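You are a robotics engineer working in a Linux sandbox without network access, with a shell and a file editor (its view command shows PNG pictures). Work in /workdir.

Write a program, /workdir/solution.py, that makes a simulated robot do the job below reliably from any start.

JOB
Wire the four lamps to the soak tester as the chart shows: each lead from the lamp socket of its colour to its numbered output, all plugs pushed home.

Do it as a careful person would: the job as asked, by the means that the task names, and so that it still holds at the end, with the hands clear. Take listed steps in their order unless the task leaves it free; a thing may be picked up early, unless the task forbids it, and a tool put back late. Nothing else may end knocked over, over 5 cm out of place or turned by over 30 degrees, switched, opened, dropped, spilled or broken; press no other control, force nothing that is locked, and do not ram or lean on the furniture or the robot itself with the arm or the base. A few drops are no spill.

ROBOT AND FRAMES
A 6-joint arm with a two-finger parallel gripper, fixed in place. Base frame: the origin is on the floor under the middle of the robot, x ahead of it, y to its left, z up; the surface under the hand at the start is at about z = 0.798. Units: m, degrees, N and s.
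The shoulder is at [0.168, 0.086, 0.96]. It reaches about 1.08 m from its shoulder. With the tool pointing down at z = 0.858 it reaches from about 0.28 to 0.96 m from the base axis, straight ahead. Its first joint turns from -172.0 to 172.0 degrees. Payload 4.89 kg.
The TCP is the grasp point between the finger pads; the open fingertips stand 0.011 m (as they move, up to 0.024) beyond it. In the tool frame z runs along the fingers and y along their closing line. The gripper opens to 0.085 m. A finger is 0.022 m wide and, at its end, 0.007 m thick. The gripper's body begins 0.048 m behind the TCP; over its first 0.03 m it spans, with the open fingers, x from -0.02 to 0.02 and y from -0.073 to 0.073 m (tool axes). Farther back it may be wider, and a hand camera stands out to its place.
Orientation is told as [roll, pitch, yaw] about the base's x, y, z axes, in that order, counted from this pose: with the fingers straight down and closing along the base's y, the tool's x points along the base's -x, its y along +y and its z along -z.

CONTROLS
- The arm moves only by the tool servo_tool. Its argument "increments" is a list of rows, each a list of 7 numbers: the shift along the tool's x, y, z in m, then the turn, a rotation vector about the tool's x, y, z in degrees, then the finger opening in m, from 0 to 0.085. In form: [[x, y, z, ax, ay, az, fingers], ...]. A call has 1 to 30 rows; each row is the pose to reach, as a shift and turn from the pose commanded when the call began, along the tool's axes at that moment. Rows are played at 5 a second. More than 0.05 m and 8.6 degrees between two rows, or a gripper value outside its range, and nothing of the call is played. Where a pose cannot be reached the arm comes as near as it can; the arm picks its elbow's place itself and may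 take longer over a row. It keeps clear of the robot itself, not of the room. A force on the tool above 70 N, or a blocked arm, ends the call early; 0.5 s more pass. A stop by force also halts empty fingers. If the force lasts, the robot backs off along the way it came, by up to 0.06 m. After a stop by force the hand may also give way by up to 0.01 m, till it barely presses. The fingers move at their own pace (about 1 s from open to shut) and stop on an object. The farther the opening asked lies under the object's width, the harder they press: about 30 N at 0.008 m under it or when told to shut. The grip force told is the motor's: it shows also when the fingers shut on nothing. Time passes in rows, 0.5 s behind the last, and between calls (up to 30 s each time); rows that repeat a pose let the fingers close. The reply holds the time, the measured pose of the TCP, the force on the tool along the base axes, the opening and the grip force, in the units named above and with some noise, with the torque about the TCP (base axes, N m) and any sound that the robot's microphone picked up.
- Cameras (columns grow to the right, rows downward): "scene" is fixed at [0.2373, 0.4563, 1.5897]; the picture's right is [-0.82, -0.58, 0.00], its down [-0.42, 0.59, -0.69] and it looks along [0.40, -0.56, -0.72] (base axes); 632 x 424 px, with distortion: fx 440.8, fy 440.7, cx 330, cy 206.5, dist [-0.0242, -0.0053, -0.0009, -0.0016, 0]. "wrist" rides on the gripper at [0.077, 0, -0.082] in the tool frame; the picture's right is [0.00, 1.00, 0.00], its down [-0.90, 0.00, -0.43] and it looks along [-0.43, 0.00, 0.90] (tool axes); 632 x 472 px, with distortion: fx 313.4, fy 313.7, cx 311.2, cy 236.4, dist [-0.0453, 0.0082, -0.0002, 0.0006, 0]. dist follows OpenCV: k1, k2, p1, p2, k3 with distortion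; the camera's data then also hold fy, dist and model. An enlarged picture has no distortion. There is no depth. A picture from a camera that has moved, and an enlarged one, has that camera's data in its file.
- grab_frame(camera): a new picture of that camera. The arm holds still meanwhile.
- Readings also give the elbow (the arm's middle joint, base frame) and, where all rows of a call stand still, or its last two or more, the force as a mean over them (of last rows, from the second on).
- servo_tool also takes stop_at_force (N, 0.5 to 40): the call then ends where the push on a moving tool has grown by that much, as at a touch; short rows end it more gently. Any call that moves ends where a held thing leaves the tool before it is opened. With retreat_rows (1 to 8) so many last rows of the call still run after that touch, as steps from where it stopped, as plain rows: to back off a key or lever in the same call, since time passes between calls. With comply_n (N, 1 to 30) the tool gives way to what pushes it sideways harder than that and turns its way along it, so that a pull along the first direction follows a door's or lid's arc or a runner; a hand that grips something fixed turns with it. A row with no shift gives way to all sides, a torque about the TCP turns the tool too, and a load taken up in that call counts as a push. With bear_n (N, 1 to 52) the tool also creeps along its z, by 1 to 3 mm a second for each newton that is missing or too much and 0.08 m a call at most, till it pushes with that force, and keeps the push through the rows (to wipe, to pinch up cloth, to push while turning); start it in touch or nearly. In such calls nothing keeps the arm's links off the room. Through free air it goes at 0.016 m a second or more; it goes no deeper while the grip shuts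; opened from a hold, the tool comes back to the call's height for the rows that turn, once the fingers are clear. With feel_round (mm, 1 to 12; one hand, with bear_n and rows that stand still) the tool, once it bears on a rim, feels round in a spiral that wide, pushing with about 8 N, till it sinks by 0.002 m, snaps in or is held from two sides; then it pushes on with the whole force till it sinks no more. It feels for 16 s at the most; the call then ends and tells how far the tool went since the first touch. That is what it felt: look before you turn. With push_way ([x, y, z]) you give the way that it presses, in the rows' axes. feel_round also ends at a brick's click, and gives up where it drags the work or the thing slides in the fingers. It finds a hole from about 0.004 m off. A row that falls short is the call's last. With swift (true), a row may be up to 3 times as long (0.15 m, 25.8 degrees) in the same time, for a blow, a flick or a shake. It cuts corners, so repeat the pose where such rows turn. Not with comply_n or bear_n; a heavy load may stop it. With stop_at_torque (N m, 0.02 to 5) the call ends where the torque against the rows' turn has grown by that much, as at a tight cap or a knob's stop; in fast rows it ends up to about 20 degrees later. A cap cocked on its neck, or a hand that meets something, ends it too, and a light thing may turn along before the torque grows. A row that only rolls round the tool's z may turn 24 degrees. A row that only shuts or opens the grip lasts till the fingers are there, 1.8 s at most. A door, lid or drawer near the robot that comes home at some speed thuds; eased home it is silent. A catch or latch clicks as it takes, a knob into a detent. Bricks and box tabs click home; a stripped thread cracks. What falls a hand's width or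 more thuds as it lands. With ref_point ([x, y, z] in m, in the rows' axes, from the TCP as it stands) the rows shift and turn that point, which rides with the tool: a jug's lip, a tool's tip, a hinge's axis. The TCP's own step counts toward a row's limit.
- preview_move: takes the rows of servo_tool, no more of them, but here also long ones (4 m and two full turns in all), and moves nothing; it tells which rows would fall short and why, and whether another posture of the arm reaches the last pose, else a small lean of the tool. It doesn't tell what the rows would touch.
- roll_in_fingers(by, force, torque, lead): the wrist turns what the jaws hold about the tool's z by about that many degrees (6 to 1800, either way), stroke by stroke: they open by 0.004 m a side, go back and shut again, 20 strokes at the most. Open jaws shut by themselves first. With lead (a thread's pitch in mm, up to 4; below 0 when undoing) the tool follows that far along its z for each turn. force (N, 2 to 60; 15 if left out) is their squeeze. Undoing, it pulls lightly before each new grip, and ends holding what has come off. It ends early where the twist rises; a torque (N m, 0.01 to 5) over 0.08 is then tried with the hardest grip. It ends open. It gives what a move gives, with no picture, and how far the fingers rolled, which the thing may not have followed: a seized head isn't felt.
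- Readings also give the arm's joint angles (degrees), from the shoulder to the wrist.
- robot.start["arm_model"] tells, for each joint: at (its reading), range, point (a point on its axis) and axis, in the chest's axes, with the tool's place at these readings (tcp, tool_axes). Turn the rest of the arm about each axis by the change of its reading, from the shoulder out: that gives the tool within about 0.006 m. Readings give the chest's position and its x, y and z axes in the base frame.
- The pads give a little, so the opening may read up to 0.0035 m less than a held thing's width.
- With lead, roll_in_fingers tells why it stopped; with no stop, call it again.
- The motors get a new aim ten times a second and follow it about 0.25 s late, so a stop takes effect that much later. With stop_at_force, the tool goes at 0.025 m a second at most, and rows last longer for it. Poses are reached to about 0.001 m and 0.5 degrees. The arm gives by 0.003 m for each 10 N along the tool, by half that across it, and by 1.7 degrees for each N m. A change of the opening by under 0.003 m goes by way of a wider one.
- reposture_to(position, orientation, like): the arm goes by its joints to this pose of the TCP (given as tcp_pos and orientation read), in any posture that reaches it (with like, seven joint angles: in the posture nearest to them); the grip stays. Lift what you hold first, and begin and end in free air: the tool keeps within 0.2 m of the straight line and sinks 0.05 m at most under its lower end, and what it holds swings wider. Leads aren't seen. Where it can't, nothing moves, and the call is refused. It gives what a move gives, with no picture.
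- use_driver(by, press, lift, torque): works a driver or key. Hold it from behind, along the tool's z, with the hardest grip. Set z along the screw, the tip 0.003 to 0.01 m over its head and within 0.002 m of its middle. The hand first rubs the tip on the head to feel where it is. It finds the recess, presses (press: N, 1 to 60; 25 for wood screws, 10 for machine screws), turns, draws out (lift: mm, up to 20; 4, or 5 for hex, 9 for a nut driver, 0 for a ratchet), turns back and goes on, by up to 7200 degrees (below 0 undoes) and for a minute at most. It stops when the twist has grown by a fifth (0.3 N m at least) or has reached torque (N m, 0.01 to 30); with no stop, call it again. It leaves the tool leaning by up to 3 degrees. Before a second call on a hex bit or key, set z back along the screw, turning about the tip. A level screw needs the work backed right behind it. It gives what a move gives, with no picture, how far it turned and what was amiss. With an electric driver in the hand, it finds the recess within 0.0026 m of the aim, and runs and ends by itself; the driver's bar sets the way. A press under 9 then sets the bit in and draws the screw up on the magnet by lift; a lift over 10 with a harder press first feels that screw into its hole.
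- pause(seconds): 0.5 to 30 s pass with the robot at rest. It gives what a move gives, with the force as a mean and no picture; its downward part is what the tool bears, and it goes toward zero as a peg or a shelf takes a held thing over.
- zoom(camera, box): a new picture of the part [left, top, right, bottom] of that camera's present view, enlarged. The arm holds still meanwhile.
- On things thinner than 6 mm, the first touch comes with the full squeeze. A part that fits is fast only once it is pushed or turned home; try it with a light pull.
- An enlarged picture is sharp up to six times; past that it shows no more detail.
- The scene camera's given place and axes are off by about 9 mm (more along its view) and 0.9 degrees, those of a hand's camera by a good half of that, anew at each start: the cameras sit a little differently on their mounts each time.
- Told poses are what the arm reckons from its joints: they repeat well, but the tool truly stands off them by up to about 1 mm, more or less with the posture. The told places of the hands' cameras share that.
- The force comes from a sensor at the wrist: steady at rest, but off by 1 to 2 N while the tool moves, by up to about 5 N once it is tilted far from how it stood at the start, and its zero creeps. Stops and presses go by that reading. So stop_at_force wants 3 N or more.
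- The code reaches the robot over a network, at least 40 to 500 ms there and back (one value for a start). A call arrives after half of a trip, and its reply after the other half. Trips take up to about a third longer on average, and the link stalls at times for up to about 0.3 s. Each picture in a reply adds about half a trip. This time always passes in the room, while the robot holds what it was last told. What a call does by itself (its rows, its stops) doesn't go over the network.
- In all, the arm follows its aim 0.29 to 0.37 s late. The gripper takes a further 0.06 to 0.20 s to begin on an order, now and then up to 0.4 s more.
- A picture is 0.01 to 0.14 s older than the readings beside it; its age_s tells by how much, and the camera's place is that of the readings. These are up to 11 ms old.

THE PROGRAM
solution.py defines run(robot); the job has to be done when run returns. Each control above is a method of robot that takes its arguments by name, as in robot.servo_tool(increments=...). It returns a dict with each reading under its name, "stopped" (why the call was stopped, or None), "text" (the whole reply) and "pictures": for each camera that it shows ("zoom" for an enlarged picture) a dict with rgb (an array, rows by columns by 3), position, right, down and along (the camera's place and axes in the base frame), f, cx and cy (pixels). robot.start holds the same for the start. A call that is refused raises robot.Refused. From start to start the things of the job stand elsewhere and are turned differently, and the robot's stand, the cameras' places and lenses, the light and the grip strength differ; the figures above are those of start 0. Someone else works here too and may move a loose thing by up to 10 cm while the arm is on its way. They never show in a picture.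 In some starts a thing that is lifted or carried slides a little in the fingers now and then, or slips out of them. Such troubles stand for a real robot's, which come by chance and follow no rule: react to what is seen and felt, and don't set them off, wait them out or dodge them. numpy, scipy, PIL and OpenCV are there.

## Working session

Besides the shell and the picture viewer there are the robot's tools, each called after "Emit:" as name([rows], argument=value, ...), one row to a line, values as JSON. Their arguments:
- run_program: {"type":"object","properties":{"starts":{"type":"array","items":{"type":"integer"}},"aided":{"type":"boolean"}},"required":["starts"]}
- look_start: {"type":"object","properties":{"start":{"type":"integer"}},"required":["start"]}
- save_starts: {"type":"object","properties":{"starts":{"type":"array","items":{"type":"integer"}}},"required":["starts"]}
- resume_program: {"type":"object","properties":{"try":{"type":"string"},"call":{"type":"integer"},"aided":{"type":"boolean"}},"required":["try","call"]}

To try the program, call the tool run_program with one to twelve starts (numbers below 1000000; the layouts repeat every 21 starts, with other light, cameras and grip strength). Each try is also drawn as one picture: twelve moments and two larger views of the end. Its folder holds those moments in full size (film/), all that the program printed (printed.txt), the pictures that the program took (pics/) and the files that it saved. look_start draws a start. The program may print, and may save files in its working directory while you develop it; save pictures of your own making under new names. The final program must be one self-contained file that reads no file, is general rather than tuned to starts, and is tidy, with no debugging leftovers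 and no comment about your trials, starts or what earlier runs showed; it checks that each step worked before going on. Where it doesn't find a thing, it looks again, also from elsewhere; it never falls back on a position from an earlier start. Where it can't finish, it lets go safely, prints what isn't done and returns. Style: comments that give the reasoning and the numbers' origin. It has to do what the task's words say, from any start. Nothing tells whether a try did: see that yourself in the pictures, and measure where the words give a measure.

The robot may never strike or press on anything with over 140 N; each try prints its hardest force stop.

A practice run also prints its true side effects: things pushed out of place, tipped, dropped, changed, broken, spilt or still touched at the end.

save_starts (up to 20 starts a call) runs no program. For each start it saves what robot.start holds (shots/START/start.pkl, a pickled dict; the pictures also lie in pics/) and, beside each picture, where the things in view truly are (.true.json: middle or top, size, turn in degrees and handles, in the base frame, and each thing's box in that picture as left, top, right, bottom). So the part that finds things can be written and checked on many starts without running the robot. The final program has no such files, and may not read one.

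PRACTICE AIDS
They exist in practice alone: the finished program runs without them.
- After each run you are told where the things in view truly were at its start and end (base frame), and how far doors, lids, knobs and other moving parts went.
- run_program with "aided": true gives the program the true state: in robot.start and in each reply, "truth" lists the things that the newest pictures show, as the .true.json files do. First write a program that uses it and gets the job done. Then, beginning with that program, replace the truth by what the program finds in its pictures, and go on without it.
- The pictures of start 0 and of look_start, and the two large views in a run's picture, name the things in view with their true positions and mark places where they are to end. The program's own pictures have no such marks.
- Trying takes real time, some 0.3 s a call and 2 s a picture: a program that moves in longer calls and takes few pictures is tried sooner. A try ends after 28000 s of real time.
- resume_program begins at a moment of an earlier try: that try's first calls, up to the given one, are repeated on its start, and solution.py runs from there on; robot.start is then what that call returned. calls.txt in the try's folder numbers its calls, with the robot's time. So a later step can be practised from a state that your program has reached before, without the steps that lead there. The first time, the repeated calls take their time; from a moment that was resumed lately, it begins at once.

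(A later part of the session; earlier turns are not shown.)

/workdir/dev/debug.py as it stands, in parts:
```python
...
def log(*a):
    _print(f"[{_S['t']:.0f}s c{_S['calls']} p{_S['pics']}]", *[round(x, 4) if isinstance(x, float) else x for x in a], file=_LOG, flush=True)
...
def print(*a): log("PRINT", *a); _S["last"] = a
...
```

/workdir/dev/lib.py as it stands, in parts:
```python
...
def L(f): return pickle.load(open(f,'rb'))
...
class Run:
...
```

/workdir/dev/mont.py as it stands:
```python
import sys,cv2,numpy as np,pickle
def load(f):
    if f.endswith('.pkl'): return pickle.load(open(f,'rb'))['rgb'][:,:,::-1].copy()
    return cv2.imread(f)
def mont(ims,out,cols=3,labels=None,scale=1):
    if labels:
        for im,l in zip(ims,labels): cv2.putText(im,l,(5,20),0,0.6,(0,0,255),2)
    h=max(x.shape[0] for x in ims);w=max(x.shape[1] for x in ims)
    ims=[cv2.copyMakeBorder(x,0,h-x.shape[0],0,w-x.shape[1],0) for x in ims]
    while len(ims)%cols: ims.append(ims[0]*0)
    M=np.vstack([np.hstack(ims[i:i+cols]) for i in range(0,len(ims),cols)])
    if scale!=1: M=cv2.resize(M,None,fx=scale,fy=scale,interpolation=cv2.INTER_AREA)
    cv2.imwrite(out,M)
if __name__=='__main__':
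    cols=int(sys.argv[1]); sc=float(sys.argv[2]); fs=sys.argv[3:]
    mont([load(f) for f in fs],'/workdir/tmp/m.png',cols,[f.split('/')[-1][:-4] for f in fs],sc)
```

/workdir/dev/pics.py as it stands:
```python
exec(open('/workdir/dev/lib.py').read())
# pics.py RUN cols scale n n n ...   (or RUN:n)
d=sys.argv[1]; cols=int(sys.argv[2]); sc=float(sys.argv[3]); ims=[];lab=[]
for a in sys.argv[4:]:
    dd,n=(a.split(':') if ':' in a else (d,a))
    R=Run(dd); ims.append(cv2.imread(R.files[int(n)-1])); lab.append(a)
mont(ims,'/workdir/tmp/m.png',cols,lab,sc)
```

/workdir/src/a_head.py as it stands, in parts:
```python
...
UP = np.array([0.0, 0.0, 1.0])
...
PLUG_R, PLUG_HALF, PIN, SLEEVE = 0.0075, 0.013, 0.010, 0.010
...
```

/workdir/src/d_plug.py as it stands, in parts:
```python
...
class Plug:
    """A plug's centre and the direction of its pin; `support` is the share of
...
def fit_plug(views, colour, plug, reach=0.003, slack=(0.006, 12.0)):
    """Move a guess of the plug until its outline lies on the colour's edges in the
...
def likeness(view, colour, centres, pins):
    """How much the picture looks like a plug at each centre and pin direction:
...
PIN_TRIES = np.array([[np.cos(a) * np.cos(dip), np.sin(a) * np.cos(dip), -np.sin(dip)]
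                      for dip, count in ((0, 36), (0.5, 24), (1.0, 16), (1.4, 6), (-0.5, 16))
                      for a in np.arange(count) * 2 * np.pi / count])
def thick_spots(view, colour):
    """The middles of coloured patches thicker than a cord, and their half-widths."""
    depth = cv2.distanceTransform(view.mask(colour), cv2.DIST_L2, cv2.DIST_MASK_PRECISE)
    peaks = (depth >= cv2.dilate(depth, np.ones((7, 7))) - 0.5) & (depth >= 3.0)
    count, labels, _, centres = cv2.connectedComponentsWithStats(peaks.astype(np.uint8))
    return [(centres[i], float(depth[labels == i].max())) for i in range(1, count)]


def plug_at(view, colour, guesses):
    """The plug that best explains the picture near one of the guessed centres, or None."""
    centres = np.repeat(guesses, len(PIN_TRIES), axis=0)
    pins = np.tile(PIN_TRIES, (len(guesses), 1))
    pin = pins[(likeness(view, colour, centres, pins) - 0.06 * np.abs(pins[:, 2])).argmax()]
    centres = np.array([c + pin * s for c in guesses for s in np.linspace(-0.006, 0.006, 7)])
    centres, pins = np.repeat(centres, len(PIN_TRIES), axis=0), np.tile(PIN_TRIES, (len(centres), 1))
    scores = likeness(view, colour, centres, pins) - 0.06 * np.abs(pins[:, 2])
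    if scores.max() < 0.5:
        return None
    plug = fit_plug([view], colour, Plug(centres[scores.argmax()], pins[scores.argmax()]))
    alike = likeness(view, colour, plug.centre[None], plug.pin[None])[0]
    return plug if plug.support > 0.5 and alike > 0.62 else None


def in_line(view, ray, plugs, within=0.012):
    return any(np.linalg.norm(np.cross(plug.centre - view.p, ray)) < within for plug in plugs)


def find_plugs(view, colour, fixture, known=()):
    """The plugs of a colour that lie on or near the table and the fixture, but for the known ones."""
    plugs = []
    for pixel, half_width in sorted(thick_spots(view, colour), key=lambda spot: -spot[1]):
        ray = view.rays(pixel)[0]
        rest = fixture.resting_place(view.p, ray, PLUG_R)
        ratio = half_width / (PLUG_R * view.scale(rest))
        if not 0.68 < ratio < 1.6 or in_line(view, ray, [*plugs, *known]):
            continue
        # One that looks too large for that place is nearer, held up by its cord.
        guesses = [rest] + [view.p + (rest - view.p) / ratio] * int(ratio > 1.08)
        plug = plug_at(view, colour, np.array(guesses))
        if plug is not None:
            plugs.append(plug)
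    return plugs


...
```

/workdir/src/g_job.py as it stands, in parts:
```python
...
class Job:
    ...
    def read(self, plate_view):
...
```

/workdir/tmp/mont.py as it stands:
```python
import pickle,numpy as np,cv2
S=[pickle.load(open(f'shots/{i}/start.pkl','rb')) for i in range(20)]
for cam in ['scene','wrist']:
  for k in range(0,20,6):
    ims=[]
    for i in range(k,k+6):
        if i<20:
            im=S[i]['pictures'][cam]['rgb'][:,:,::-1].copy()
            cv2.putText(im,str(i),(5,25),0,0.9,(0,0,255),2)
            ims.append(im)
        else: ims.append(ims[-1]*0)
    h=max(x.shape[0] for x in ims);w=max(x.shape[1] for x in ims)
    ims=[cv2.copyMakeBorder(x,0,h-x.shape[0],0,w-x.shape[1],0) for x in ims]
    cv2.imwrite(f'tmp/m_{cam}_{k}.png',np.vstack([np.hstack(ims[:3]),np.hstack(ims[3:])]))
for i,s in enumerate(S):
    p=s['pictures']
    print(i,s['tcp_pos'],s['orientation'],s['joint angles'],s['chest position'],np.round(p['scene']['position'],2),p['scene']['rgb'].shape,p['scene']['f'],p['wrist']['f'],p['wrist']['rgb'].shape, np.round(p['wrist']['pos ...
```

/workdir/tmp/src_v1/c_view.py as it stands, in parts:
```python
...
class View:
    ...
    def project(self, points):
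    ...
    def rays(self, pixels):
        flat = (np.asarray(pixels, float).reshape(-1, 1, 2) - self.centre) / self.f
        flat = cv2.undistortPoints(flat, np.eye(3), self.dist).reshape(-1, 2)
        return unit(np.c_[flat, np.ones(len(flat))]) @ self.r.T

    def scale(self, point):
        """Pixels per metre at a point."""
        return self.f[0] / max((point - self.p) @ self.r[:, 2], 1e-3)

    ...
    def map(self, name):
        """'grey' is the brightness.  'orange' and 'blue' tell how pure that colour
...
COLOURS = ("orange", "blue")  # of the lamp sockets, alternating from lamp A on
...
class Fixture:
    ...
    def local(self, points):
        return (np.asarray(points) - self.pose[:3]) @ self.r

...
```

```bash
cd /workdir && cat > tmp/a13.py <<'E'
import re,glob,sys,numpy as np
from collections import defaultdict
rows=[]
for f in sorted(glob.glob(f'runs/{sys.argv[1]}_start*/log.txt')):
    ls=open(f).read().splitlines(); st=f.split('start')[1].split('/')[0]
    for i,l in enumerate(ls):
        m=re.search(r'> lay (\d+) (\d+)',l)
        if not m: continue
        fresh='unplug' not in ' '.join(ls[max(0,i-6):i])
        top=side=res=None; ok=False
        for k in ls[i+1:i+60]:
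            if '> lay ' in k or '> wire' in k: break
            if top is None and '] top' in k: top=re.findall(r'c=\[([^\]]*)\] yaw=(\d+) tilt=(\d+)',k)
            elif top is not None and side is None and '] side' in k: side=k.split('side ')[1]
            elif top is not None and ('> pick' in k): res='PICK';break
            elif top is not None and ('> nudge' in k): res='NUDGE';break
            elif 'PRINT' in k: res=k.split(': ')[1][:22];break
        rows.append((int(m[1]),int(m[2])%6,fresh,st,top,side,res,l.split()[2][:-1]))
import pickle; pickle.dump(rows,open('tmp/rows.pkl','wb'))
t=defaultdict(lambda:[0,0])
for r in rows:
    if r[4] is None: continue
    t[r[0],r[1],r[2]][0]+=r[6] in('PICK','NUDGE'); t[r[0],r[1],r[2]][1]+=1
for o in range(15,7,-1): print(o,' '.join(f"{'F' if fr else 'R'}{k}:{t[o,k,fr][0]}/{t[o,k,fr][1]}" for fr in (True,False) for k in range(6) if t[o,k,fr][1]))
n=0
for r in sorted(rows,key=lambda r:(-r[0],r[1])):
    if r[4] is not None and r[6]!='PICK' and r[3] in ('0','1','9','13','19','15') and r[1]<3:
        s=re.sub(r'\s+',' ',str(r[5])).replace('Plug','')
        print(r[0],r[1],'F' if r[2] else 'R','s'+r[3],r[7],[re.sub(r'\s+',' ',' '.join(x)) for x in r[4]],s,r[6][:5])
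E
python3 tmp/a13.py 019
```

```text
15 F0:3/12 R1:5/9 R2:4/5 R3:2/2
14 F0:6/12 R1:2/7 R2:1/6 R3:4/5 R4:0/1 R5:1/1
13 F0:3/12 F2:1/1 R0:0/1 R1:5/11 R2:5/6 R3:1/2 R4:0/1 R5:1/1
12 F0:10/12 R1:1/4 R2:1/3 R3:1/2 R4:1/1
11 F0:6/10 F1:1/1 F2:0/1 R0:0/2 R1:3/5 R2:2/3 R3:0/2 R4:1/2 R5:2/2
10 F0:9/12 F1:1/1 R1:3/6 R2:3/5 R3:3/3 R4:1/1
9 F0:4/8 F2:1/1 F3:0/1 F4:1/1 R0:1/1 R1:4/5 R2:1/2 R3:2/2 R5:0/1
8 F0:2/9 F1:2/2 F2:0/1 F3:0/1 F5:0/1 R0:1/14 R1:1/20 R2:1/21 R3:3/21 R4:3/19 R5:0/12
15 0 F s1 p8 [] None the f
15 0 F s13 p8 [] None the f
15 0 F s15 p8 [] None the f
15 0 F s9 p8 [] None the f
15 1 R s1 p12 ['-0.078 -0.202 0.019 311 90'] (c=[-0.08 -0.204 0.016] pin=[-0.821 0.379 -0.427] s=0.46) the f
14 0 F s13 p19 [] None the f
14 0 F s15 p20 [] None the f
14 0 F s9 p27 [] None the f
14 1 R s15 p24 ['-0.096 -0.2 0.019 330 90'] (c=[-0.098 -0.203 0.015] pin=[-0.512 0.758 0.404] s=0.52) the f
14 1 R s9 p30 ['-0.078 -0.204 0.018 326 90'] None the f
14 2 R s13 p30 ['-0.092 -0.171 0.024 30 58'] (c=[-0.093 -0.174 0.02 ] pin=[-0.344 0.934 0.099] s=0.50) the f
14 2 R s9 p34 ['-0.102 -0.124 0.008 348 80'] (c=[-0.102 -0.122 0.01 ] pin=[-0.47 0.793 0.387] s=0.52) the f
13 0 F s0 p26 [] (c=[-0.116 -0.098 0.019] pin=[-0.553 0.792 0.259] s=0.47) the f
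13 0 F s1 p33 ['-0.12 -0.068 0.022 139 74'] (c=[-0.122 -0.069 0.019] pin=[-0.54 0.832 0.131] s=0.47) the f
13 0 F s15 p36 ['-0.108 -0.112 -0.031 353 57'] None the f
13 0 F s19 p25 ['-0.133 -0.067 0.021 332 76'] (c=[-0.135 -0.07 0.017] pin=[-0.54 0.813 0.217] s=0.45) the f
13 0 F s9 p47 ['-0.112 -0.076 0.021 136 75'] (c=[-0.114 -0.074 0.02 ] pin=[-0.574 0.818 -0.032] s=0.43) the f
11 0 F s0 p70 ['-0.114 -0.003 0.007 4 72'] (c=[-0.115 -0. 0.008] pin=[-0.923 0.086 -0.375] s=0.70) NUDGE
11 0 F s1 p56 ['-0.114 -0.002 0.007 4 72'] (c=[-0.115 -0.001 0.007] pin=[-0.925 0.082 -0.37 ] s=0.75) NUDGE
11 0 F s13 p68 ['-0.107 0.025 0.019 320 89'] (c=[-0.107 0.026 0.018] pin=[-0.704 0.707 0.067] s=0.44) the f
11 0 F s19 p45 ['-0.116 -0.002 0.007 356 68'] (c=[-0.116 -0.001 0.007] pin=[-0.901 0.087 -0.426] s=0.68) NUDGE
11 0 F s9 p79 ['-0.091 0.001 -0.033 357 58'] None the f
10 0 F s0 p80 ['-0.097 0.116 0.009 351 81'] (c=[-0.097 0.119 0.011] pin=[-0.508 0.771 0.383] s=0.52) NUDGE
10 1 R s0 p88 ['-0.099 0.053 0.019 348 90'] (c=[-0.102 0.049 0.015] pin=[-0.593 0.635 0.495] s=0.45) the f
10 2 R s0 p94 ['-0.087 0.116 0.009 350 80'] (c=[-0.087 0.119 0.011] pin=[-0.491 0.787 0.374] s=0.51) the f
9 0 F s0 p108 [] (c=[-0.099 0.118 0.011] pin=[-0.468 0.794 0.388] s=0.59) NUDGE
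9 0 F s1 p76 [] None the f
9 0 F s13 p88 [] (c=[-0.103 0.154 0.015] pin=[-0.851 0.246 -0.463] s=0.45) the f
9 0 F s15 p76 [] None the f
9 0 F s9 p103 ['-0.088 0.115 0.008 2 73'] (c=[-0.089 0.118 0.01 ] pin=[-0.432 0.82 0.374] s=0.48) the f
9 1 R s1 p82 [] None the f
9 2 R s1 p89 [] None the f
8 0 R s0 p159 [] None the f
8 0 F s1 p102 [] (c=[-0.103 0.164 0.016] pin=[-0.629 0.708 0.321] s=0.52) the f
8 0 F s13 p101 [] (c=[-0.113 0.211 0.017] pin=[-0.55 0.815 0.182] s=0.50) the f
8 0 F s15 p91 [] (c=[-0.134 0.183 0.016] pin=[-0.537 0.762 0.362] s=0.48) the f
8 0 R s15 p114 [] (c=[-0.121 0.206 0.018] pin=[-0.574 0.801 0.17 ] s=0.49) the f
8 0 R s15 p148 [] (c=[-0.117 0.212 0.018] pin=[-0.521 0.834 0.182] s=0.46) the f
8 0 R s15 p171 [] (c=[-0.096 0.165 0.019] pin=[-0.512 0.851 0.116] s=0.50) the f
8 0 F s19 p72 [] (c=[-0.109 0.157 0.018] pin=[-0.868 0.496 0.001] s=0.40) the f
8 1 R s1 p107 [] (c=[-0.093 0.158 0.016] pin=[-0.616 0.736 0.282] s=0.52) the f
8 1 R s13 p105 [] (c=[-0.109 0.167 0.015] pin=[-0.478 0.81 0.339] s=0.51) the f
8 1 R s15 p96 [] (c=[-0.116 0.173 0.017] pin=[-0.548 0.8 0.246] s=0.51) the f
8 1 R s15 p119 [] (c=[-0.112 0.208 0.018] pin=[-0.491 0.857 0.156] s=0.40) the f
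8 1 R s15 p152 [] (c=[-0.114 0.212 0.019] pin=[-0.52 0.839 0.158] s=0.44) the f
8 1 R s15 p175 [] None the f
8 1 R s19 p76 [] (c=[-0.095 0.158 0.015] pin=[-0.468 0.81 0.354] s=0.47) the f
8 2 R s0 p170 [] None the f
8 2 R s1 p112 [] None the f
8 2 R s13 p109 [] None the f
8 2 R s15 p100 [] None the f
8 2 R s15 p123 [] None the f
8 2 R s15 p156 [] None the f
8 2 R s15 p178 [] None the f
```

```bash
cd /workdir && python3 dev/pics.py 019_start1 4 0.7 33 34 019_start13:68 019_start13:69 019_start15:91 019_start15:92 019_start1:12 019_start1:13 019_start15:100 019_start15:123 019_start1:8 019_start1:76; sed -n '/p33\]/,/p38\]/p' runs/019_start1/log.txt | cut -c1-200
```

```text
[329s c191 p33] pick sees Plug(c=[ 0.213 -0.326 -0.049] pin=[0.995 0.101 0.   ] s=1.00) ['TRUE c=[ 0.211 -0.327 -0.047] yaw=6 tilt=90']
[329s c191 p33] > take Grip(c=[ 0.213 -0.326 -0.049] pin=[0.995 0.101 0.   ] cost=0.0 held=[-3.129 -0.    22.501] 40)
[334s c194 p33] closed 0.0149 [0.14 0.35 2.76]
[334s c194 p33] > lay 13 0
[351s c199 p34] < hanging [ 0.022 -0.057 -0.209]
[360s c202 p34] > plug_in 13
[362s c204 p35] held: slide -0.7 depth 1.8 y 0.3 tilt 1.5
[364s c206 p36] held: slide -0.4 depth -0.2 y -0.5 tilt -0.8
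[364s c206 p36] ring [ 0.522 -0.287]
[367s c208 p36] push 4.5 [ 0.78  -0.224 -2.41 ] [-2.07 -1.74  6.43]
[369s c209 p36] push 7.0 [ 0.521 -0.382 -3.481] [-2.97 -1.81  8.74]
[370s c210 p36] SOUND heard: snap
[370s c210 p36] push 15.5 [ 0.455 -0.193 -9.693] [-3.64 -2.25 13.58]
[372s c211 p36] push 10.5 [ 0.42  -0.246 -9.61 ] [-2.04 -2.49  5.58]
[379s c217 p37] top ['TRUE c=[-0.12  -0.068  0.022] yaw=139 tilt=74']
[384s c220 p38] side Plug(c=[-0.122 -0.069  0.019] pin=[-0.54   0.832  0.131] s=0.47)
```

View /workdir/tmp/m.png

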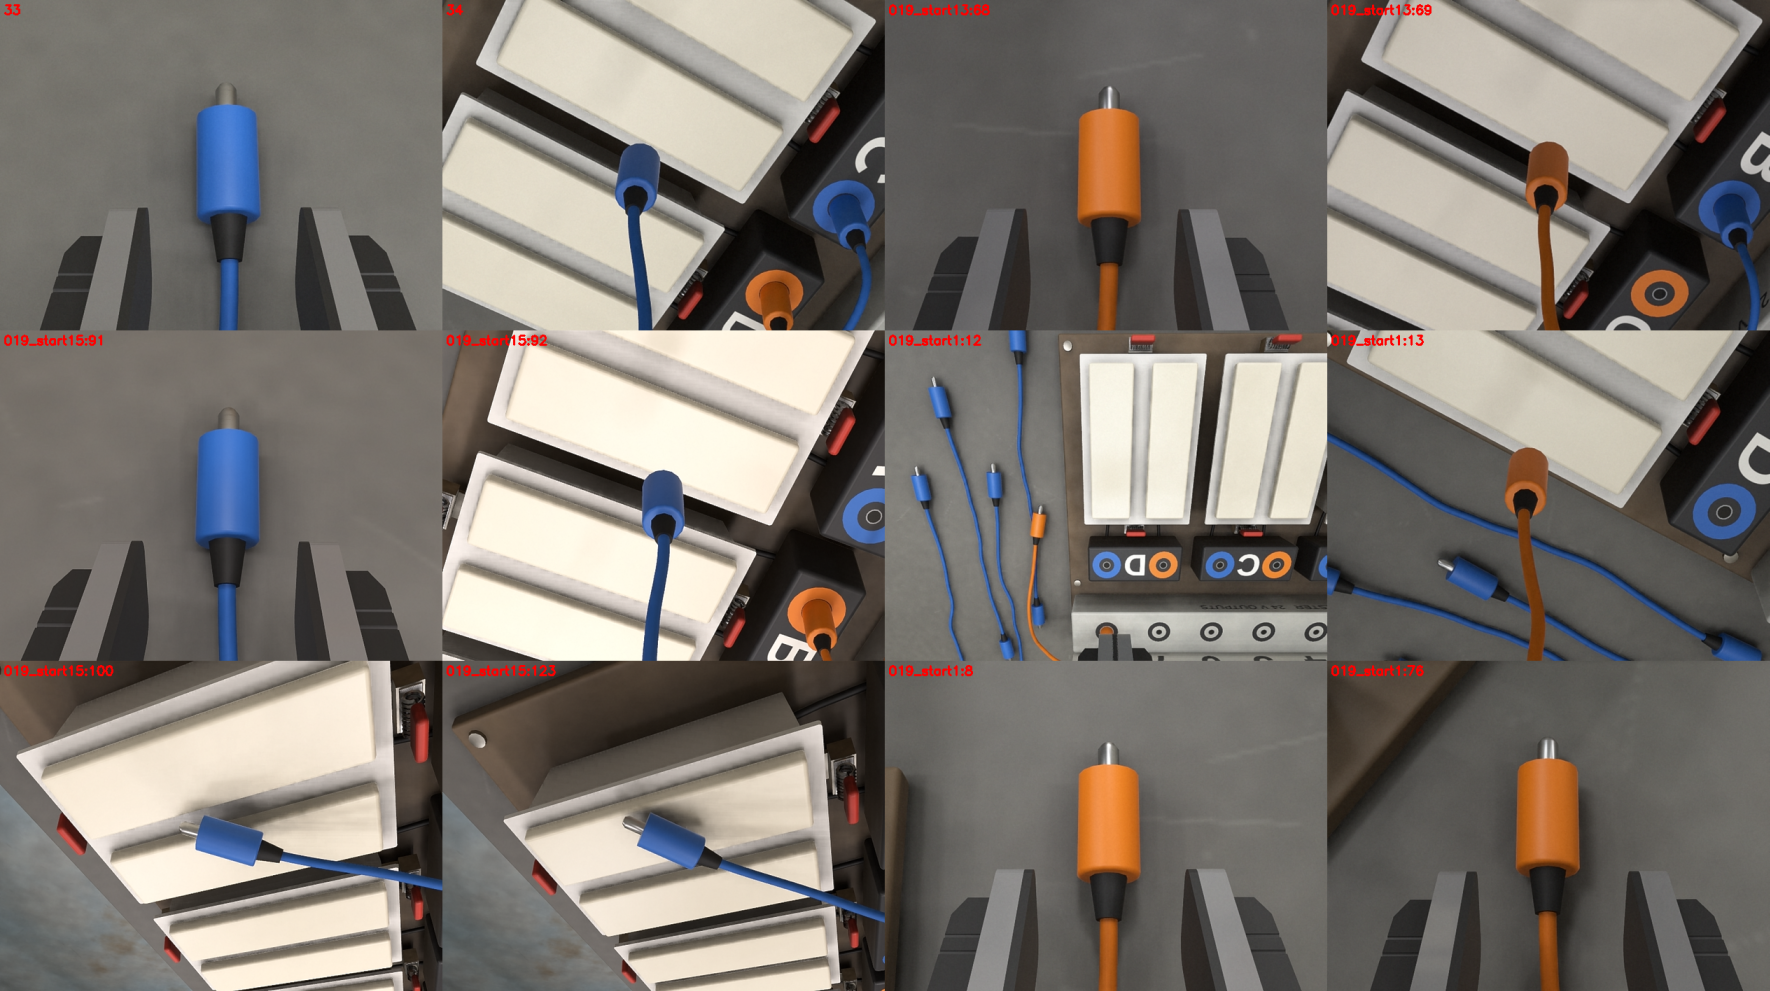

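```bash
cd /workdir && cat > tmp/a14.py <<'E'
exec(open('dev/lib.py').read())
cases=[]
for f in sorted(glob.glob('runs/019_start*/log.txt')):
    ls=open(f).read().splitlines(); d=f.split('/')[1]; top=None; W=None; out=None; seated=set(); last=None
    for l in ls:
        p=int(re.search(r' p(\d+)\]',l)[1]); t=int(l[1:l.index('s')])
        if '> wire' in l: out=int(l.split()[-1])
        if '> plug_in' in l: last=int(l.split()[-1])
        if 'heard: snap' in l: seated.add(last)
        if '> unplug' in l: seated.discard(int(l.split()[-1]))
        if '] top' in l:
            top=dict(run=d,top=p,t=t,out=out,seated=set(seated),truth=[(np.array(list(map(float,c.split()))),int(y),int(ti)) for c,y,ti in re.findall(r'c=\[([^\]]*)\] yaw=(\d+) tilt=(\d+)',l)],sides=[]); cases.append(top)
        if '] side' in l: top['sides'].append((p,l.split('side ')[1]))
pickle.dump(cases,open('tmp/cases.pkl','wb'))
print(len(cases))
bad=[c for c in cases if c['sides'] and c['t']<1500 and (c['sides'][0][1]=='None' or float(c['sides'][0][1][-5:-1])<.55)]
print(len(bad),len([c for c in cases if c['t']<1500]),len([c for c in cases if c['t']<1500 and not c['sides']]))
print(' '.join(f"{c['run']}:{c['top']} {c['run']}:{c['sides'][0][0]}" for c in bad[3::9]))
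E
python3 tmp/a14.py > tmp/o1.txt; cat tmp/o1.txt; python3 dev/pics.py 019_start1 4 0.7 $(tail -1 tmp/o1.txt | cut -d' ' -f1-16)
```

```text
Traceback (most recent call last):
  File "/workdir/tmp/a14.py", line 6, in <module>
    p=int(re.search(r' p(\d+)\]',l)[1]); t=int(l[1:l.index('s')])
          ~~~~~~~~~~~~~~~~~~~~~~~~~^^^
TypeError: 'NoneType' object is not subscriptable
Traceback (most recent call last):
  File "/workdir/dev/pics.py", line 7, in <module>
    mont(ims,'/workdir/tmp/m.png',cols,lab,sc)
    ~~~~^^^^^^^^^^^^^^^^^^^^^^^^^^^^^^^^^^^^^^
  File "/workdir/dev/mont.py", line 8, in mont
    h=max(x.shape[0] for x in ims);w=max(x.shape[1] for x in ims)
ValueError: max() iterable argument is empty
```

View /workdir/tmp/m.png

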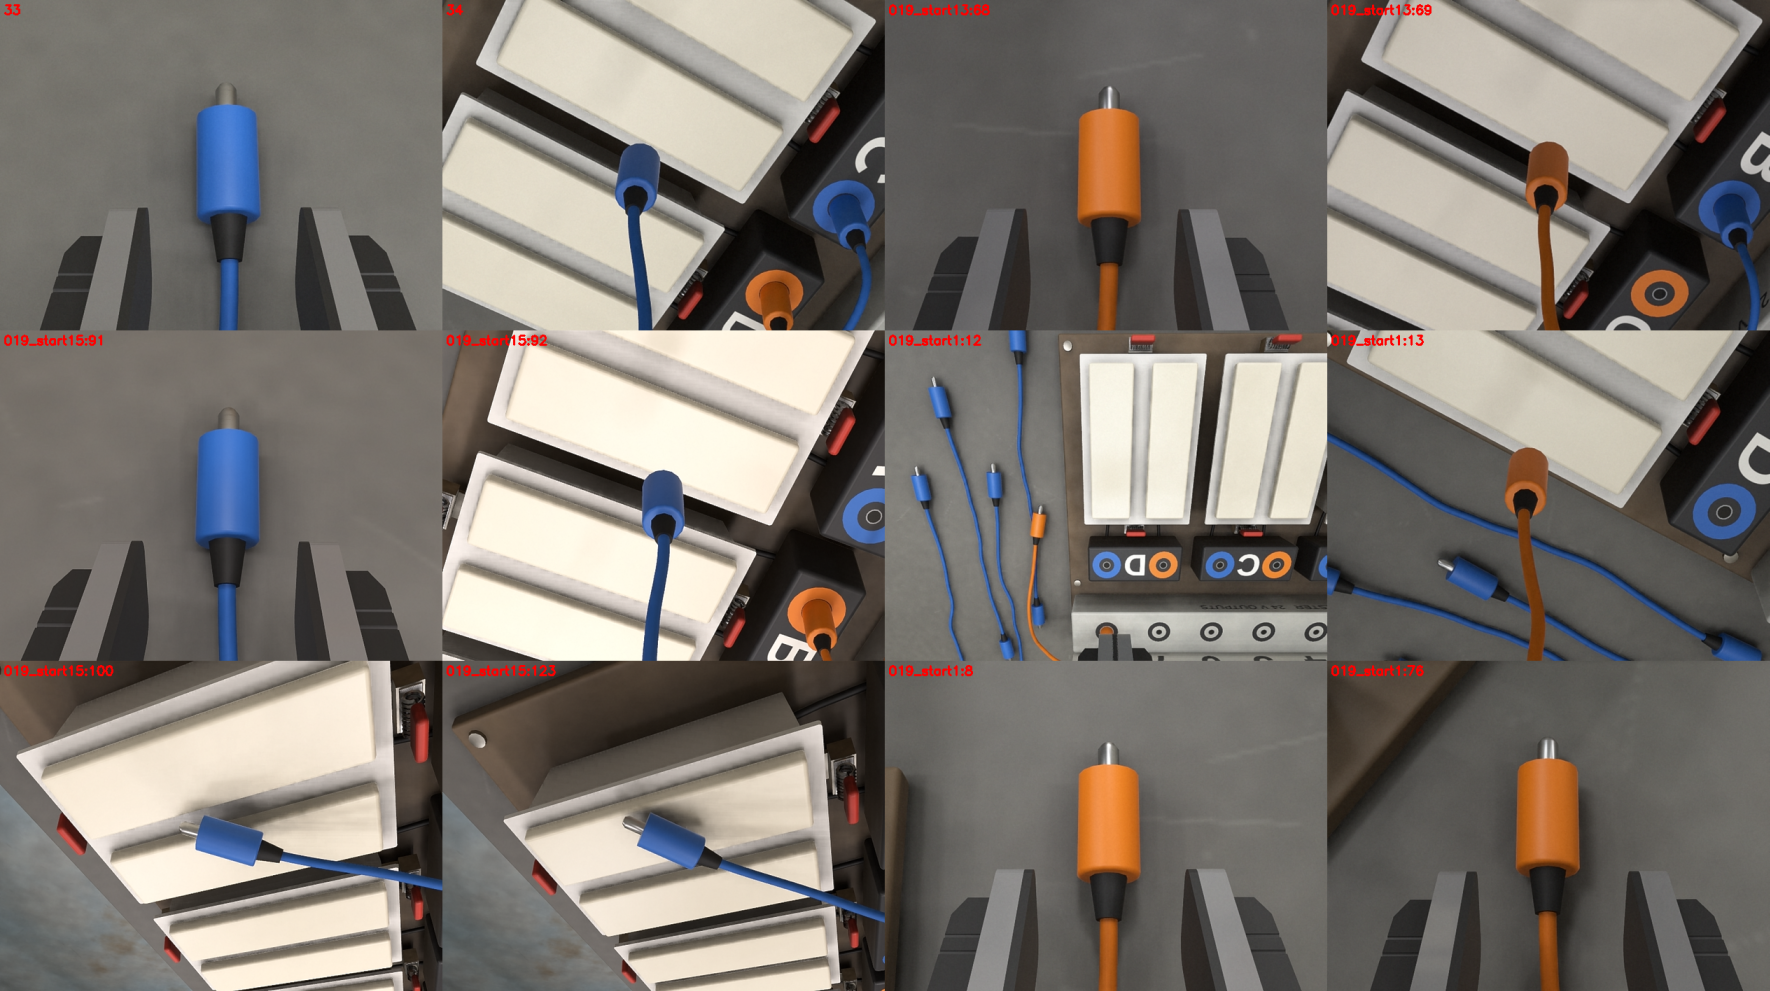

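```bash
cd /workdir && sed -i 's/    for l in ls:/    for l in [l for l in ls if re.match(r"\\[\\d+s",l)]:/' tmp/a14.py && python3 tmp/a14.py > tmp/o1.txt; cat tmp/o1.txt; python3 dev/pics.py 019_start1 4 0.6 $(tail -1 tmp/o1.txt | cut -d' ' -f1-16)
```

```text
1154
110 261 40
019_start0:84 019_start0:85 019_start1:41 019_start1:42 019_start10:51 019_start10:52 019_start11:33 019_start11:34 019_start13:29 019_start13:30 019_start15:27 019_start15:28 019_start15:130 019_start15:131 019_start16:106 019_start16:107 019_start17:137 019_start17:138 019_start3:25 019_start3:26 019_start4:18 019_start4:19 019_start4:130 019_start4:131
```

View /workdir/tmp/m.png

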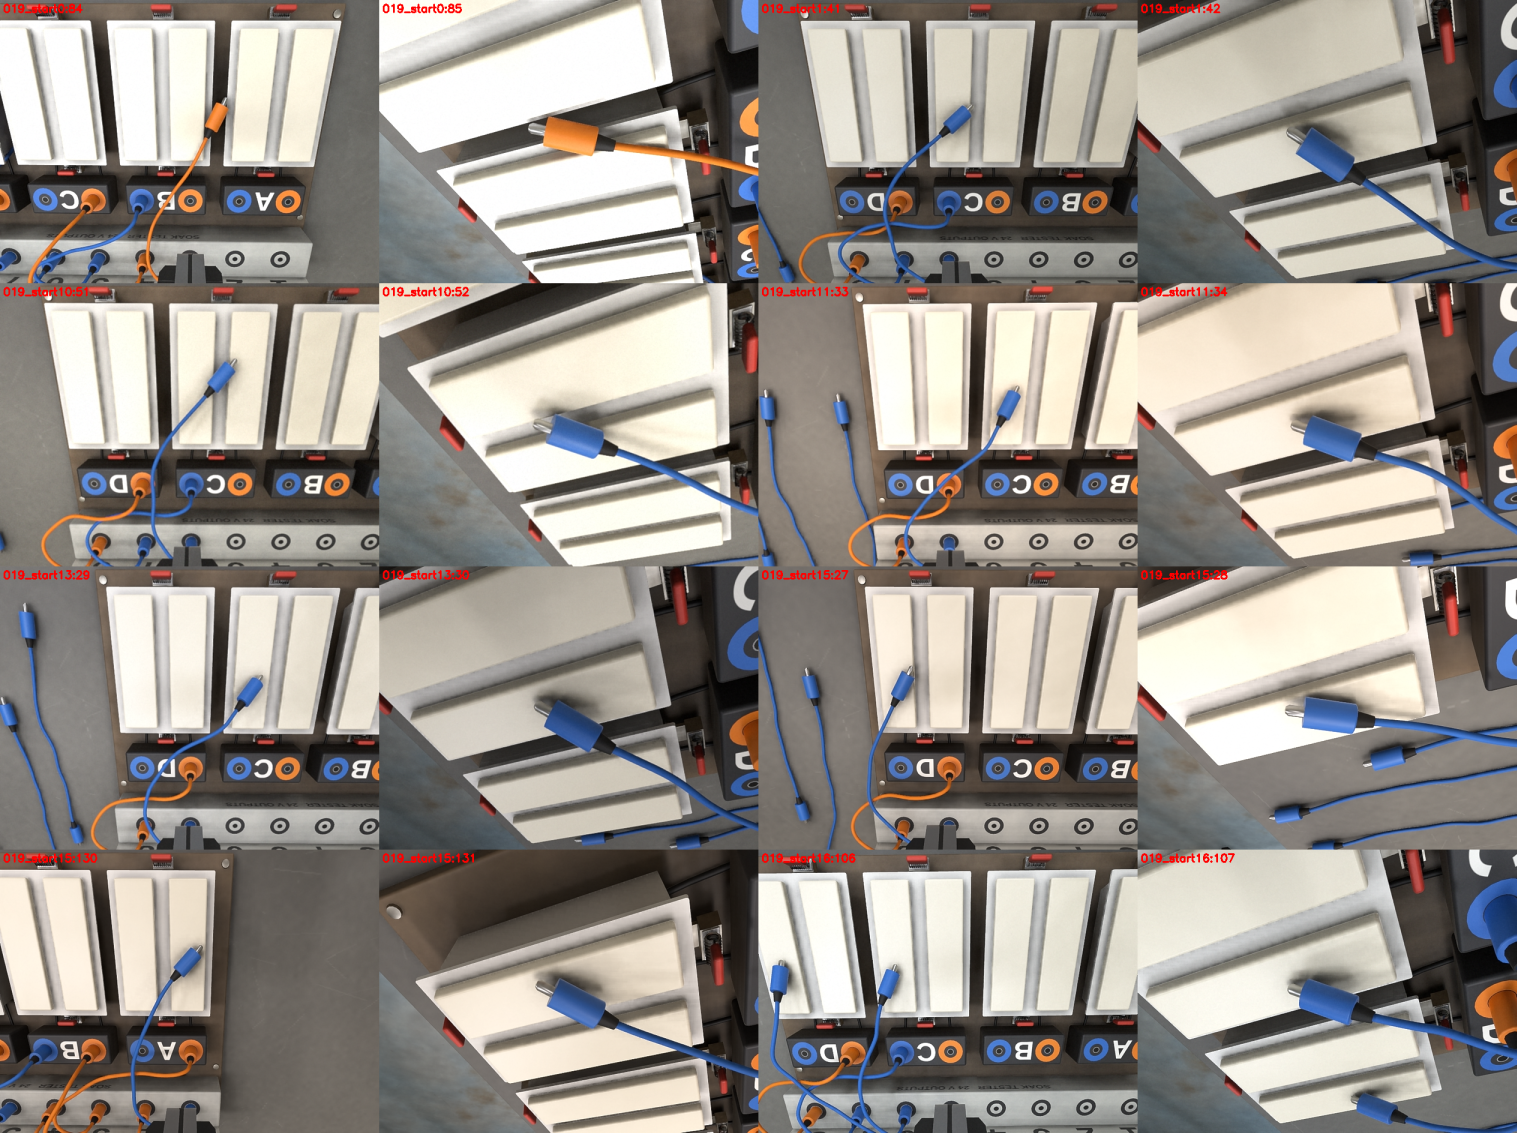

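```bash
cd /workdir && python3 - <<'E'
p='src/d_plug.py'; s=open(p).read()
a=s.index('def plug_at('); b=s.index('def in_line')
s=s[:a]+'''def plug_at(views, colour, guesses):
    """The plug that best explains the pictures near one of the guessed centres, or None."""

    def alike(centres, pins):
        return np.mean([likeness(view, colour, centres, pins) for view in views], axis=0)

    def best_of(places):
        centres, pins = np.repeat(places, len(PIN_TRIES), axis=0), np.tile(PIN_TRIES, (len(places), 1))
        scores = alike(centres, pins) - 0.06 * np.abs(pins[:, 2])  # of two that look alike, the flatter one
        return Plug(centres[scores.argmax()], pins[scores.argmax()], scores.max())

    pin = best_of(guesses).pin
    plug = best_of(np.array([c + pin * s for c in guesses for s in np.linspace(-0.006, 0.006, 7)]))
    if plug.support < 0.5:
        return None
    plug = fit_plug(views, colour, fit_plug(views, colour, plug))
    return plug if plug.support > 0.5 and alike(plug.centre[None], plug.pin[None])[0] > 0.62 else None


'''+s[b:]
s=s.replace("plug = plug_at(view, colour, np.array(guesses))","plug = plug_at([view], colour, np.array(guesses))")
open(p,'w').write(s)
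E
cat > tmp/a15.py <<'E'
exec(open('dev/lib.py').read())
W={10:0, 8:1, 9:2, 12:3, 11:4, 14:5, 15:6, 13:7}
cases=[c for c in L('tmp/cases.pkl') if c['sides'] and c['t']<1500][int(sys.argv[1])::2]
R={}; res=[]
for c in cases:
    r=R.setdefault(c['run'],None) or Run(c['run']); R[c['run']]=r; fx=r.fx
    top=r.p(c['top']); side=r.p(c['sides'][0][0]); colour=COLOURS[W[c['out']]%2]
    sockets=[Plug(fx.sockets[s]+PLUG_HALF*UP,-UP) for s in c['seated']|set(range(8))]
    lines=[]
    for pixel,hw in thick_spots(top,colour):
        ray=top.rays(pixel)[0]; line=top.p+ray*(fx.pose[2]+np.arange(0.0,0.035,0.003)[:,None]-top.p[2])/ray[2]
        x,y,_=fx.local(line[5])
        if hw>.6*PLUG_R*top.scale(line[5]) and x<.11 and abs(y)<.245 and not in_line(top,ray,sockets,.02): lines.append(line)
    line=min(lines,key=lambda l:np.linalg.norm(side.project(l[5])-side.size/2))
    t=time.time(); p=plug_at([top,side],colour,line); t=time.time()-t
    tr=min(c['truth'],key=lambda x:np.linalg.norm(x[0]-fx.local(line[5])),default=None)
    if tr is not None and np.linalg.norm(tr[0]-fx.local(line[5]))>.06: tr=None
    e=None if p is None or tr is None else (fx.local(p.centre)-tr[0])*1e3
    res.append((c,p and (fx.local(p.centre),p.pin@fx.r,p.support),tr,e))
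    if p is None or p.support<.65 or (e is not None and np.abs(e).max()>2.5): print(c['run'],c['top'],c['out'],p and (fx.local(p.centre),p.pin@fx.r,round(p.support,2)),tr,e,fx.local(line[5]))
print(len(res),np.std([r[3] for r in res if r[3] is not None],axis=0),t)
pickle.dump(res,open(f'tmp/res{sys.argv[1]}.pkl','wb'))
E
(python3 tmp/a15.py 0 > tmp/o1.txt &  python3 tmp/a15.py 1 > tmp/o2.txt; wait); cat tmp/o1.txt tmp/o2.txt | sed 's/array//g' | cut -c1-220
```

```text
019_start0 125 8 (([-0.0819, -0.1899,  0.0199]), ([-0.7552, -0.6412, -0.1364]), 0.62) (([-0.082, -0.192,  0.019]), 215, 90) [0.0565 2.072  0.9069] [-0.0761 -0.1877  0.015 ]
019_start0 137 8 (([-0.09  , -0.1741,  0.0186]), ([-0.9217, -0.3838, -0.0565]), 0.62) (([-0.09 , -0.176,  0.019]), 199, 90) [ 0.0372  1.9349 -0.4136] [-0.0899 -0.1748  0.015 ]
019_start0 145 8 None (([-0.09 , -0.176,  0.019]), 199, 90) None [-0.0791 -0.1671  0.015 ]
019_start1 79 9 None None None [-0.0823  0.1209  0.015 ]
019_start1 92 9 None None None [-0.0421  0.207   0.015 ]
019_start1 106 8 (([-0.1024,  0.1668,  0.0181]), ([-0.8536,  0.5171,  0.0632]), 0.57) None None [-0.1004  0.1655  0.015 ]
019_start10 18 15 (([-0.0812, -0.1735,  0.018 ]), ([-0.6734,  0.7389,  0.0241]), 0.57) (([-0.082, -0.173,  0.02 ]), 312, 90) [ 0.8308 -0.5426 -2.0491] [-0.0812 -0.1732  0.015 ]
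019_start10 35 14 (([-0.1058, -0.1564,  0.0179]), ([-0.8084,  0.5851, -0.0646]), 0.54) (([-0.107, -0.157,  0.02 ]), 321, 90) [ 1.1928  0.6237 -2.0633] [-0.1058 -0.1565  0.015 ]
019_start10 48 13 (([-0.1211, -0.0613,  0.0192]), ([-0.7755,  0.6215, -0.111 ]), 0.61) (([-0.122, -0.062,  0.021]), 139, 85) [ 0.8838  0.745  -1.8456] [-0.1172 -0.064   0.015 ]
019_start10 56 13 (([-0.0752, -0.0855,  0.0209]), ([-0.8115,  0.5438, -0.2139]), 0.56) (([-0.077, -0.085,  0.022]), 148, 80) [ 1.8175 -0.475  -1.0744] [-0.076  -0.0848  0.015 ]
019_start10 77 12 None None None [-0.0869 -0.0937  0.015 ]
019_start10 87 12 (([-0.0755, -0.0893,  0.0249]), ([-0.4998,  0.6938, -0.5185]), 0.64) None None [-0.0756 -0.0902  0.015 ]
019_start10 100 11 None (([-0.101,  0.027,  0.02 ]), 319, 90) None [-0.1003  0.0267  0.015 ]
019_start10 108 11 (([-0.0945,  0.0807,  0.0185]), ([-0.6275,  0.7757, -0.0674]), 0.59) (([-0.095,  0.08 ,  0.02 ]), 306, 90) [ 0.4747  0.7083 -1.5473] [-0.0948  0.0818  0.015 ]
019_start11 26 14 (([-0.1081, -0.1972,  0.0176]), ([-0.854 ,  0.5147,  0.0764]), 0.62) None None [-0.1073 -0.198   0.015 ]
019_start11 33 14 (([-0.0943, -0.0891,  0.0226]), ([-0.8345,  0.4069, -0.3716]), 0.62) None None [-0.0953 -0.0868  0.015 ]
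019_start11 41 14 (([-0.0944, -0.1654,  0.023 ]), ([-0.7063,  0.4634, -0.5352]), 0.62) None None [-0.0953 -0.1648  0.015 ]
019_start11 73 12 (([-0.1216, -0.0965,  0.0207]), ([-0.9568,  0.1879, -0.2219]), 0.58) (([-0.121, -0.096,  0.022]), 347, 75) [-0.6085 -0.4771 -1.2617] [-0.1228 -0.0971  0.015 ]
019_start11 114 11 (([-0.0874,  0.1171,  0.0082]), ([-0.8801,  0.3615, -0.3078]), 0.61) (([-0.088,  0.117,  0.009]), 62, 79) [ 0.5821  0.0629 -0.7521] [-0.0858  0.1148  0.015 ]
019_start13 54 13 (([-0.0831, -0.0805,  0.0177]), ([-0.7497,  0.661 ,  0.0331]), 0.65) (([-0.083, -0.081,  0.019]), 141, 90) [-0.1097  0.5284 -1.2558] [-0.0777 -0.0842  0.015 ]
019_start13 71 11 (([-0.1064,  0.0259,  0.018 ]), ([-0.7664,  0.639 , -0.0655]), 0.62) (([-0.107,  0.025,  0.019]), 320, 89) [ 0.5673  0.9191 -0.9557] [-0.1063  0.0257  0.015 ]
019_start15 27 14 (([-0.0973, -0.1991,  0.0184]), ([-0.8314,  0.5483,  0.0902]), 0.61) (([-0.096, -0.2  ,  0.019]), 330, 90) [-1.2504  0.9451 -0.6402] [-0.0964 -0.1999  0.015 ]
019_start15 43 13 (([-0.1033, -0.0699,  0.0198]), ([-0.743 ,  0.6507, -0.1565]), 0.65) (([-0.102, -0.071,  0.02 ]), 319, 84) [-1.3306  1.0992 -0.2306] [-0.099  -0.0733  0.015 ]
019_start15 80 9 None None None [-0.1006  0.122   0.015 ]
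019_start15 95 8 (([-0.132 ,  0.188 ,  0.0211]), ([-0.9306,  0.2787, -0.2372]), 0.61) None None [-0.1335  0.1881  0.015 ]
019_start15 126 8 None None None [-0.0418  0.2448  0.015 ]
019_start17 42 13 (([-0.1027, -0.0528,  0.0199]), ([-0.6263,  0.762 , -0.1645]), 0.65) (([-0.103, -0.053,  0.02 ]), 309, 82) [ 0.3297  0.2331 -0.126 ] [-0.0987 -0.057   0.015 ]
019_start17 74 10 None None None [-0.0834  0.0058  0.015 ]
019_start17 95 9 None None None [-0.1611  0.2426  0.015 ]
019_start17 123 9 None None None [-0.1609  0.2426  0.015 ]
019_start17 151 9 None None None [-0.1612  0.2428  0.015 ]
019_start19 79 8 (([-0.0938,  0.1615,  0.019 ]), ([-0.7948,  0.6068, -0.0118]), 0.64) None None [-0.0924  0.1603  0.015 ]
019_start3 20 15 (([-0.0938, -0.1222,  0.0106]), ([-0.863 ,  0.4193, -0.2818]), 0.61) (([-0.095, -0.124,  0.01 ]), 339, 82) [1.1681 1.7515 0.6448] [-0.0927 -0.1237  0.015 ]
019_start3 46 14 (([-0.1078, -0.1595,  0.0185]), ([-0.7746,  0.6306,  0.0474]), 0.64) (([-0.109, -0.161,  0.018]), 324, 90) [1.2421 1.5072 0.4632] [-0.107  -0.1601  0.015 ]
019_start3 63 13 (([-0.0806, -0.09  ,  0.0217]), ([-0.5134,  0.8151, -0.2683]), 0.61) (([-0.081, -0.091,  0.021]), 309, 76) [0.3988 0.9977 0.6809] [-0.0796 -0.0895  0.015 ]
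019_start3 122 10 None (([-0.032,  0.083, -0.025]), 37, 27) None [-0.04    0.0923  0.015 ]
019_start4 34 14 (([-0.0911, -0.2025,  0.0179]), ([-0.8199,  0.5695,  0.0589]), 0.57) (([-0.091, -0.204,  0.019]), 329, 90) [-0.127   1.4902 -1.1252] [-0.0886 -0.2043  0.015 ]
019_start4 70 11 (([-0.0882,  0.0331,  0.0231]), ([-0.7858,  0.3504, -0.5096]), 0.58) (([-0.088,  0.031,  0.024]), 148, 63) [-0.2217  2.0625 -0.8991] [-0.0898  0.0376  0.015 ]
019_start4 128 9 (([-0.0627, -0.0034,  0.0081]), ([-0.7076,  0.2808, -0.6484]), 0.75) (([-0.041,  0.034, -0.028]), 81, 43) [-21.7095 -37.4396  36.1424] [-0.0643  0.      0.015 ]
019_start9 106 9 (([-0.0891,  0.1166,  0.0086]), ([-0.8192,  0.5393, -0.1954]), 0.65) (([-0.088,  0.115,  0.008]), 2, 73) [-1.0692  1.641   0.6026] [-0.0875  0.1159  0.015 ]
111 [2.6045 4.4121 4.2416] 0.22052669525146484
019_start0 55 13 (([-0.0265, -0.0935,  0.0132]), ([-0.456 , -0.8028, -0.3841]), 0.54) (([-0.025, -0.095,  0.008]), 51, 91) [-1.5046  1.4774  5.1716] [-0.0297 -0.0966  0.015 ]
019_start0 73 11 (([-0.1149, -0.0004,  0.0079]), ([-0.9222,  0.0822, -0.3778]), 0.71) (([-0.114, -0.003,  0.007]), 4, 72) [-0.8536  2.5776  0.9422] [-0.1154 -0.0005  0.015 ]
019_start1 86 9 None None None [-0.0874  0.1208  0.015 ]
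019_start1 111 8 (([-0.0926,  0.1597,  0.0179]), ([-0.8165,  0.5773, -0.0047]), 0.6) None None [-0.0908  0.1584  0.015 ]
019_start10 14 15 (([-0.0862, -0.2113,  0.0185]), ([-0.8084,  0.5816, -0.0909]), 0.64) (([-0.086, -0.212,  0.02 ]), 322, 90) [-0.2095  0.7434 -1.495 ] [-0.0858 -0.2113  0.015 ]
019_start10 31 14 (([-0.091 , -0.1992,  0.018 ]), ([-0.7878,  0.6113,  0.0754]), 0.51) (([-0.092, -0.199,  0.02 ]), 326, 90) [ 0.9501 -0.1779 -2.0255] [-0.0896 -0.2005  0.015 ]
019_start10 51 13 (([-0.1212, -0.0612,  0.0192]), ([-0.7759,  0.6183, -0.1251]), 0.58) (([-0.122, -0.062,  0.021]), 139, 85) [ 0.8313  0.802  -1.8034] [-0.1225 -0.0596  0.015 ]
019_start10 60 13 (([-0.0883, -0.0559,  0.0182]), ([-0.5721,  0.8201,  0.0123]), 0.63) (([-0.089, -0.056,  0.02 ]), 125, 90) [ 0.7338  0.0547 -1.8021] [-0.0886 -0.0552  0.015 ]
019_start10 73 12 (([-0.0961,  0.0242,  0.0189]), ([-0.65  ,  0.7552, -0.0845]), 0.54) None None [-0.0965  0.0254  0.015 ]
019_start10 83 12 (([-0.0936, -0.0427,  0.024 ]), ([-0.6235,  0.647 , -0.4389]), 0.6) None None [-0.0949 -0.0411  0.015 ]
019_start10 96 11 (([-0.104 , -0.003 ,  0.0093]), ([-0.8764,  0.3587, -0.3213]), 0.63) (([-0.105, -0.004,  0.01 ]), 344, 76) [ 0.9912  1.035  -0.7226] [-0.105 -0.002  0.015]
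019_start10 116 10 (([-0.0989,  0.048 ,  0.019 ]), ([-0.9928,  0.0573, -0.1055]), 0.58) None None [-0.0923  0.0465  0.015 ]
019_start11 29 14 (([-0.108 , -0.1972,  0.0177]), ([-0.8554,  0.5127,  0.0733]), 0.62) None None [-0.1069 -0.1981  0.015 ]
019_start11 65 13 (([-0.0828, -0.0781,  0.0176]), ([-0.7397,  0.6696,  0.0669]), 0.64) (([-0.083, -0.078,  0.019]), 141, 90) [ 0.1647 -0.126  -1.3983] [-0.0788 -0.0807  0.015 ]
019_start11 100 11 (([-0.0808,  0.1208,  0.0098]), ([-0.8144,  0.5732, -0.0901]), 0.5) (([-0.08 ,  0.121,  0.011]), 120, 87) [-0.7801 -0.2487 -1.2303] [-0.0762  0.1162  0.015 ]
019_start13 37 14 (([-0.0838, -0.2012,  0.0238]), ([-0.6356,  0.4878, -0.5984]), 0.65) (([-0.085, -0.201,  0.024]), 49, 58) [ 1.202  -0.1807 -0.1762] [-0.0854 -0.2002  0.015 ]
019_start15 52 12 (([-0.1113, -0.0797,  0.0194]), ([-0.9826, -0.0237, -0.1845]), 0.55) None None [-0.1127 -0.0802  0.015 ]
019_start15 86 9 (([-0.0918,  0.1606,  0.0192]), ([-0.591 ,  0.7972, -0.1233]), 0.65) None None [-0.0879  0.1557  0.015 ]
019_start15 99 8 (([-0.1141,  0.1765,  0.0211]), ([-0.8652,  0.4405, -0.2395]), 0.62) None None [-0.1158  0.1772  0.015 ]
019_start15 113 8 None None None [-0.0446  0.24    0.015 ]
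019_start15 122 8 (([-0.1109,  0.2111,  0.0217]), ([-0.7508,  0.6206, -0.2264]), 0.54) None None [-0.1114  0.2115  0.015 ]
019_start15 130 8 None None None [-0.1052  0.2064  0.015 ]
019_start16 61 13 (([-0.0853, -0.0422,  0.0188]), ([-0.4726,  0.8747, -0.1077]), 0.57) (([-0.084, -0.042,  0.02 ]), 301, 84) [-1.2697 -0.1698 -1.2387] [-0.0858 -0.0406  0.015 ]
019_start16 100 12 None None None [-0.0927 -0.1174  0.015 ]
019_start17 109 9 None None None [-0.1607  0.2422  0.015 ]
019_start17 137 9 None None None [-0.1609  0.2425  0.015 ]
019_start17 165 9 None None None [-0.1608  0.2424  0.015 ]
019_start19 32 13 (([-0.1036, -0.0739,  0.0213]), ([-0.6183,  0.7211, -0.3125]), 0.64) (([-0.104, -0.074,  0.022]), 316, 74) [ 0.4342  0.1104 -0.7392] [-0.1023 -0.0751  0.015 ]
019_start3 18 15 (([-0.09  , -0.1231,  0.0089]), ([-0.8816,  0.3375, -0.3301]), 0.64) (([-0.091, -0.124,  0.008]), 2, 79) [1.0424 0.9313 0.8802] [-0.0878 -0.1252  0.015 ]
019_start3 25 15 (([-0.0938, -0.1223,  0.0106]), ([-0.863 ,  0.4231, -0.2759]), 0.64) (([-0.095, -0.124,  0.01 ]), 339, 82) [1.2109 1.6868 0.5881] [-0.0904 -0.1249  0.015 ]
019_start3 50 14 (([-0.0686, -0.2076,  0.0187]), ([-0.7215,  0.6902,  0.0563]), 0.63) (([-0.069, -0.209,  0.018]), 319, 90) [0.3585 1.413  0.6987] [-0.0669 -0.2093  0.015 ]
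019_start3 80 12 (([-0.108 , -0.0771,  0.0186]), ([-0.9842,  0.1559,  0.0835]), 0.64) (([-0.108, -0.078,  0.018]), 174, 90) [0.0395 0.8979 0.574 ] [-0.1018 -0.0783  0.015 ]
019_start3 92 12 (([-0.0843, -0.0857,  0.0237]), ([-0.723 ,  0.4842, -0.4928]), 0.65) (([-0.085, -0.087,  0.022]), 157, 65) [0.685  1.2892 1.742 ] [-0.0858 -0.0854  0.015 ]
019_start4 42 13 None None None [ 0.0325 -0.1569  0.015 ]
019_start4 67 11 (([-0.0874,  0.0334,  0.0243]), ([-0.7804,  0.3346, -0.5282]), 0.6) (([-0.088,  0.031,  0.024]), 148, 63) [0.6025 2.4364 0.2887] [-0.0875  0.0312  0.015 ]
019_start4 94 11 (([-0.0874,  0.0325,  0.0233]), ([-0.7687,  0.3644, -0.5257]), 0.64) (([-0.088,  0.031,  0.024]), 147, 63) [ 0.5562  1.506  -0.6743] [-0.0882  0.0333  0.015 ]
019_start9 82 11 None (([-0.091,  0.001, -0.033]), 357, 58) None [-0.0933  0.0029  0.015 ]
110 [0.822  0.777  1.0648] 0.19751238822937012
```

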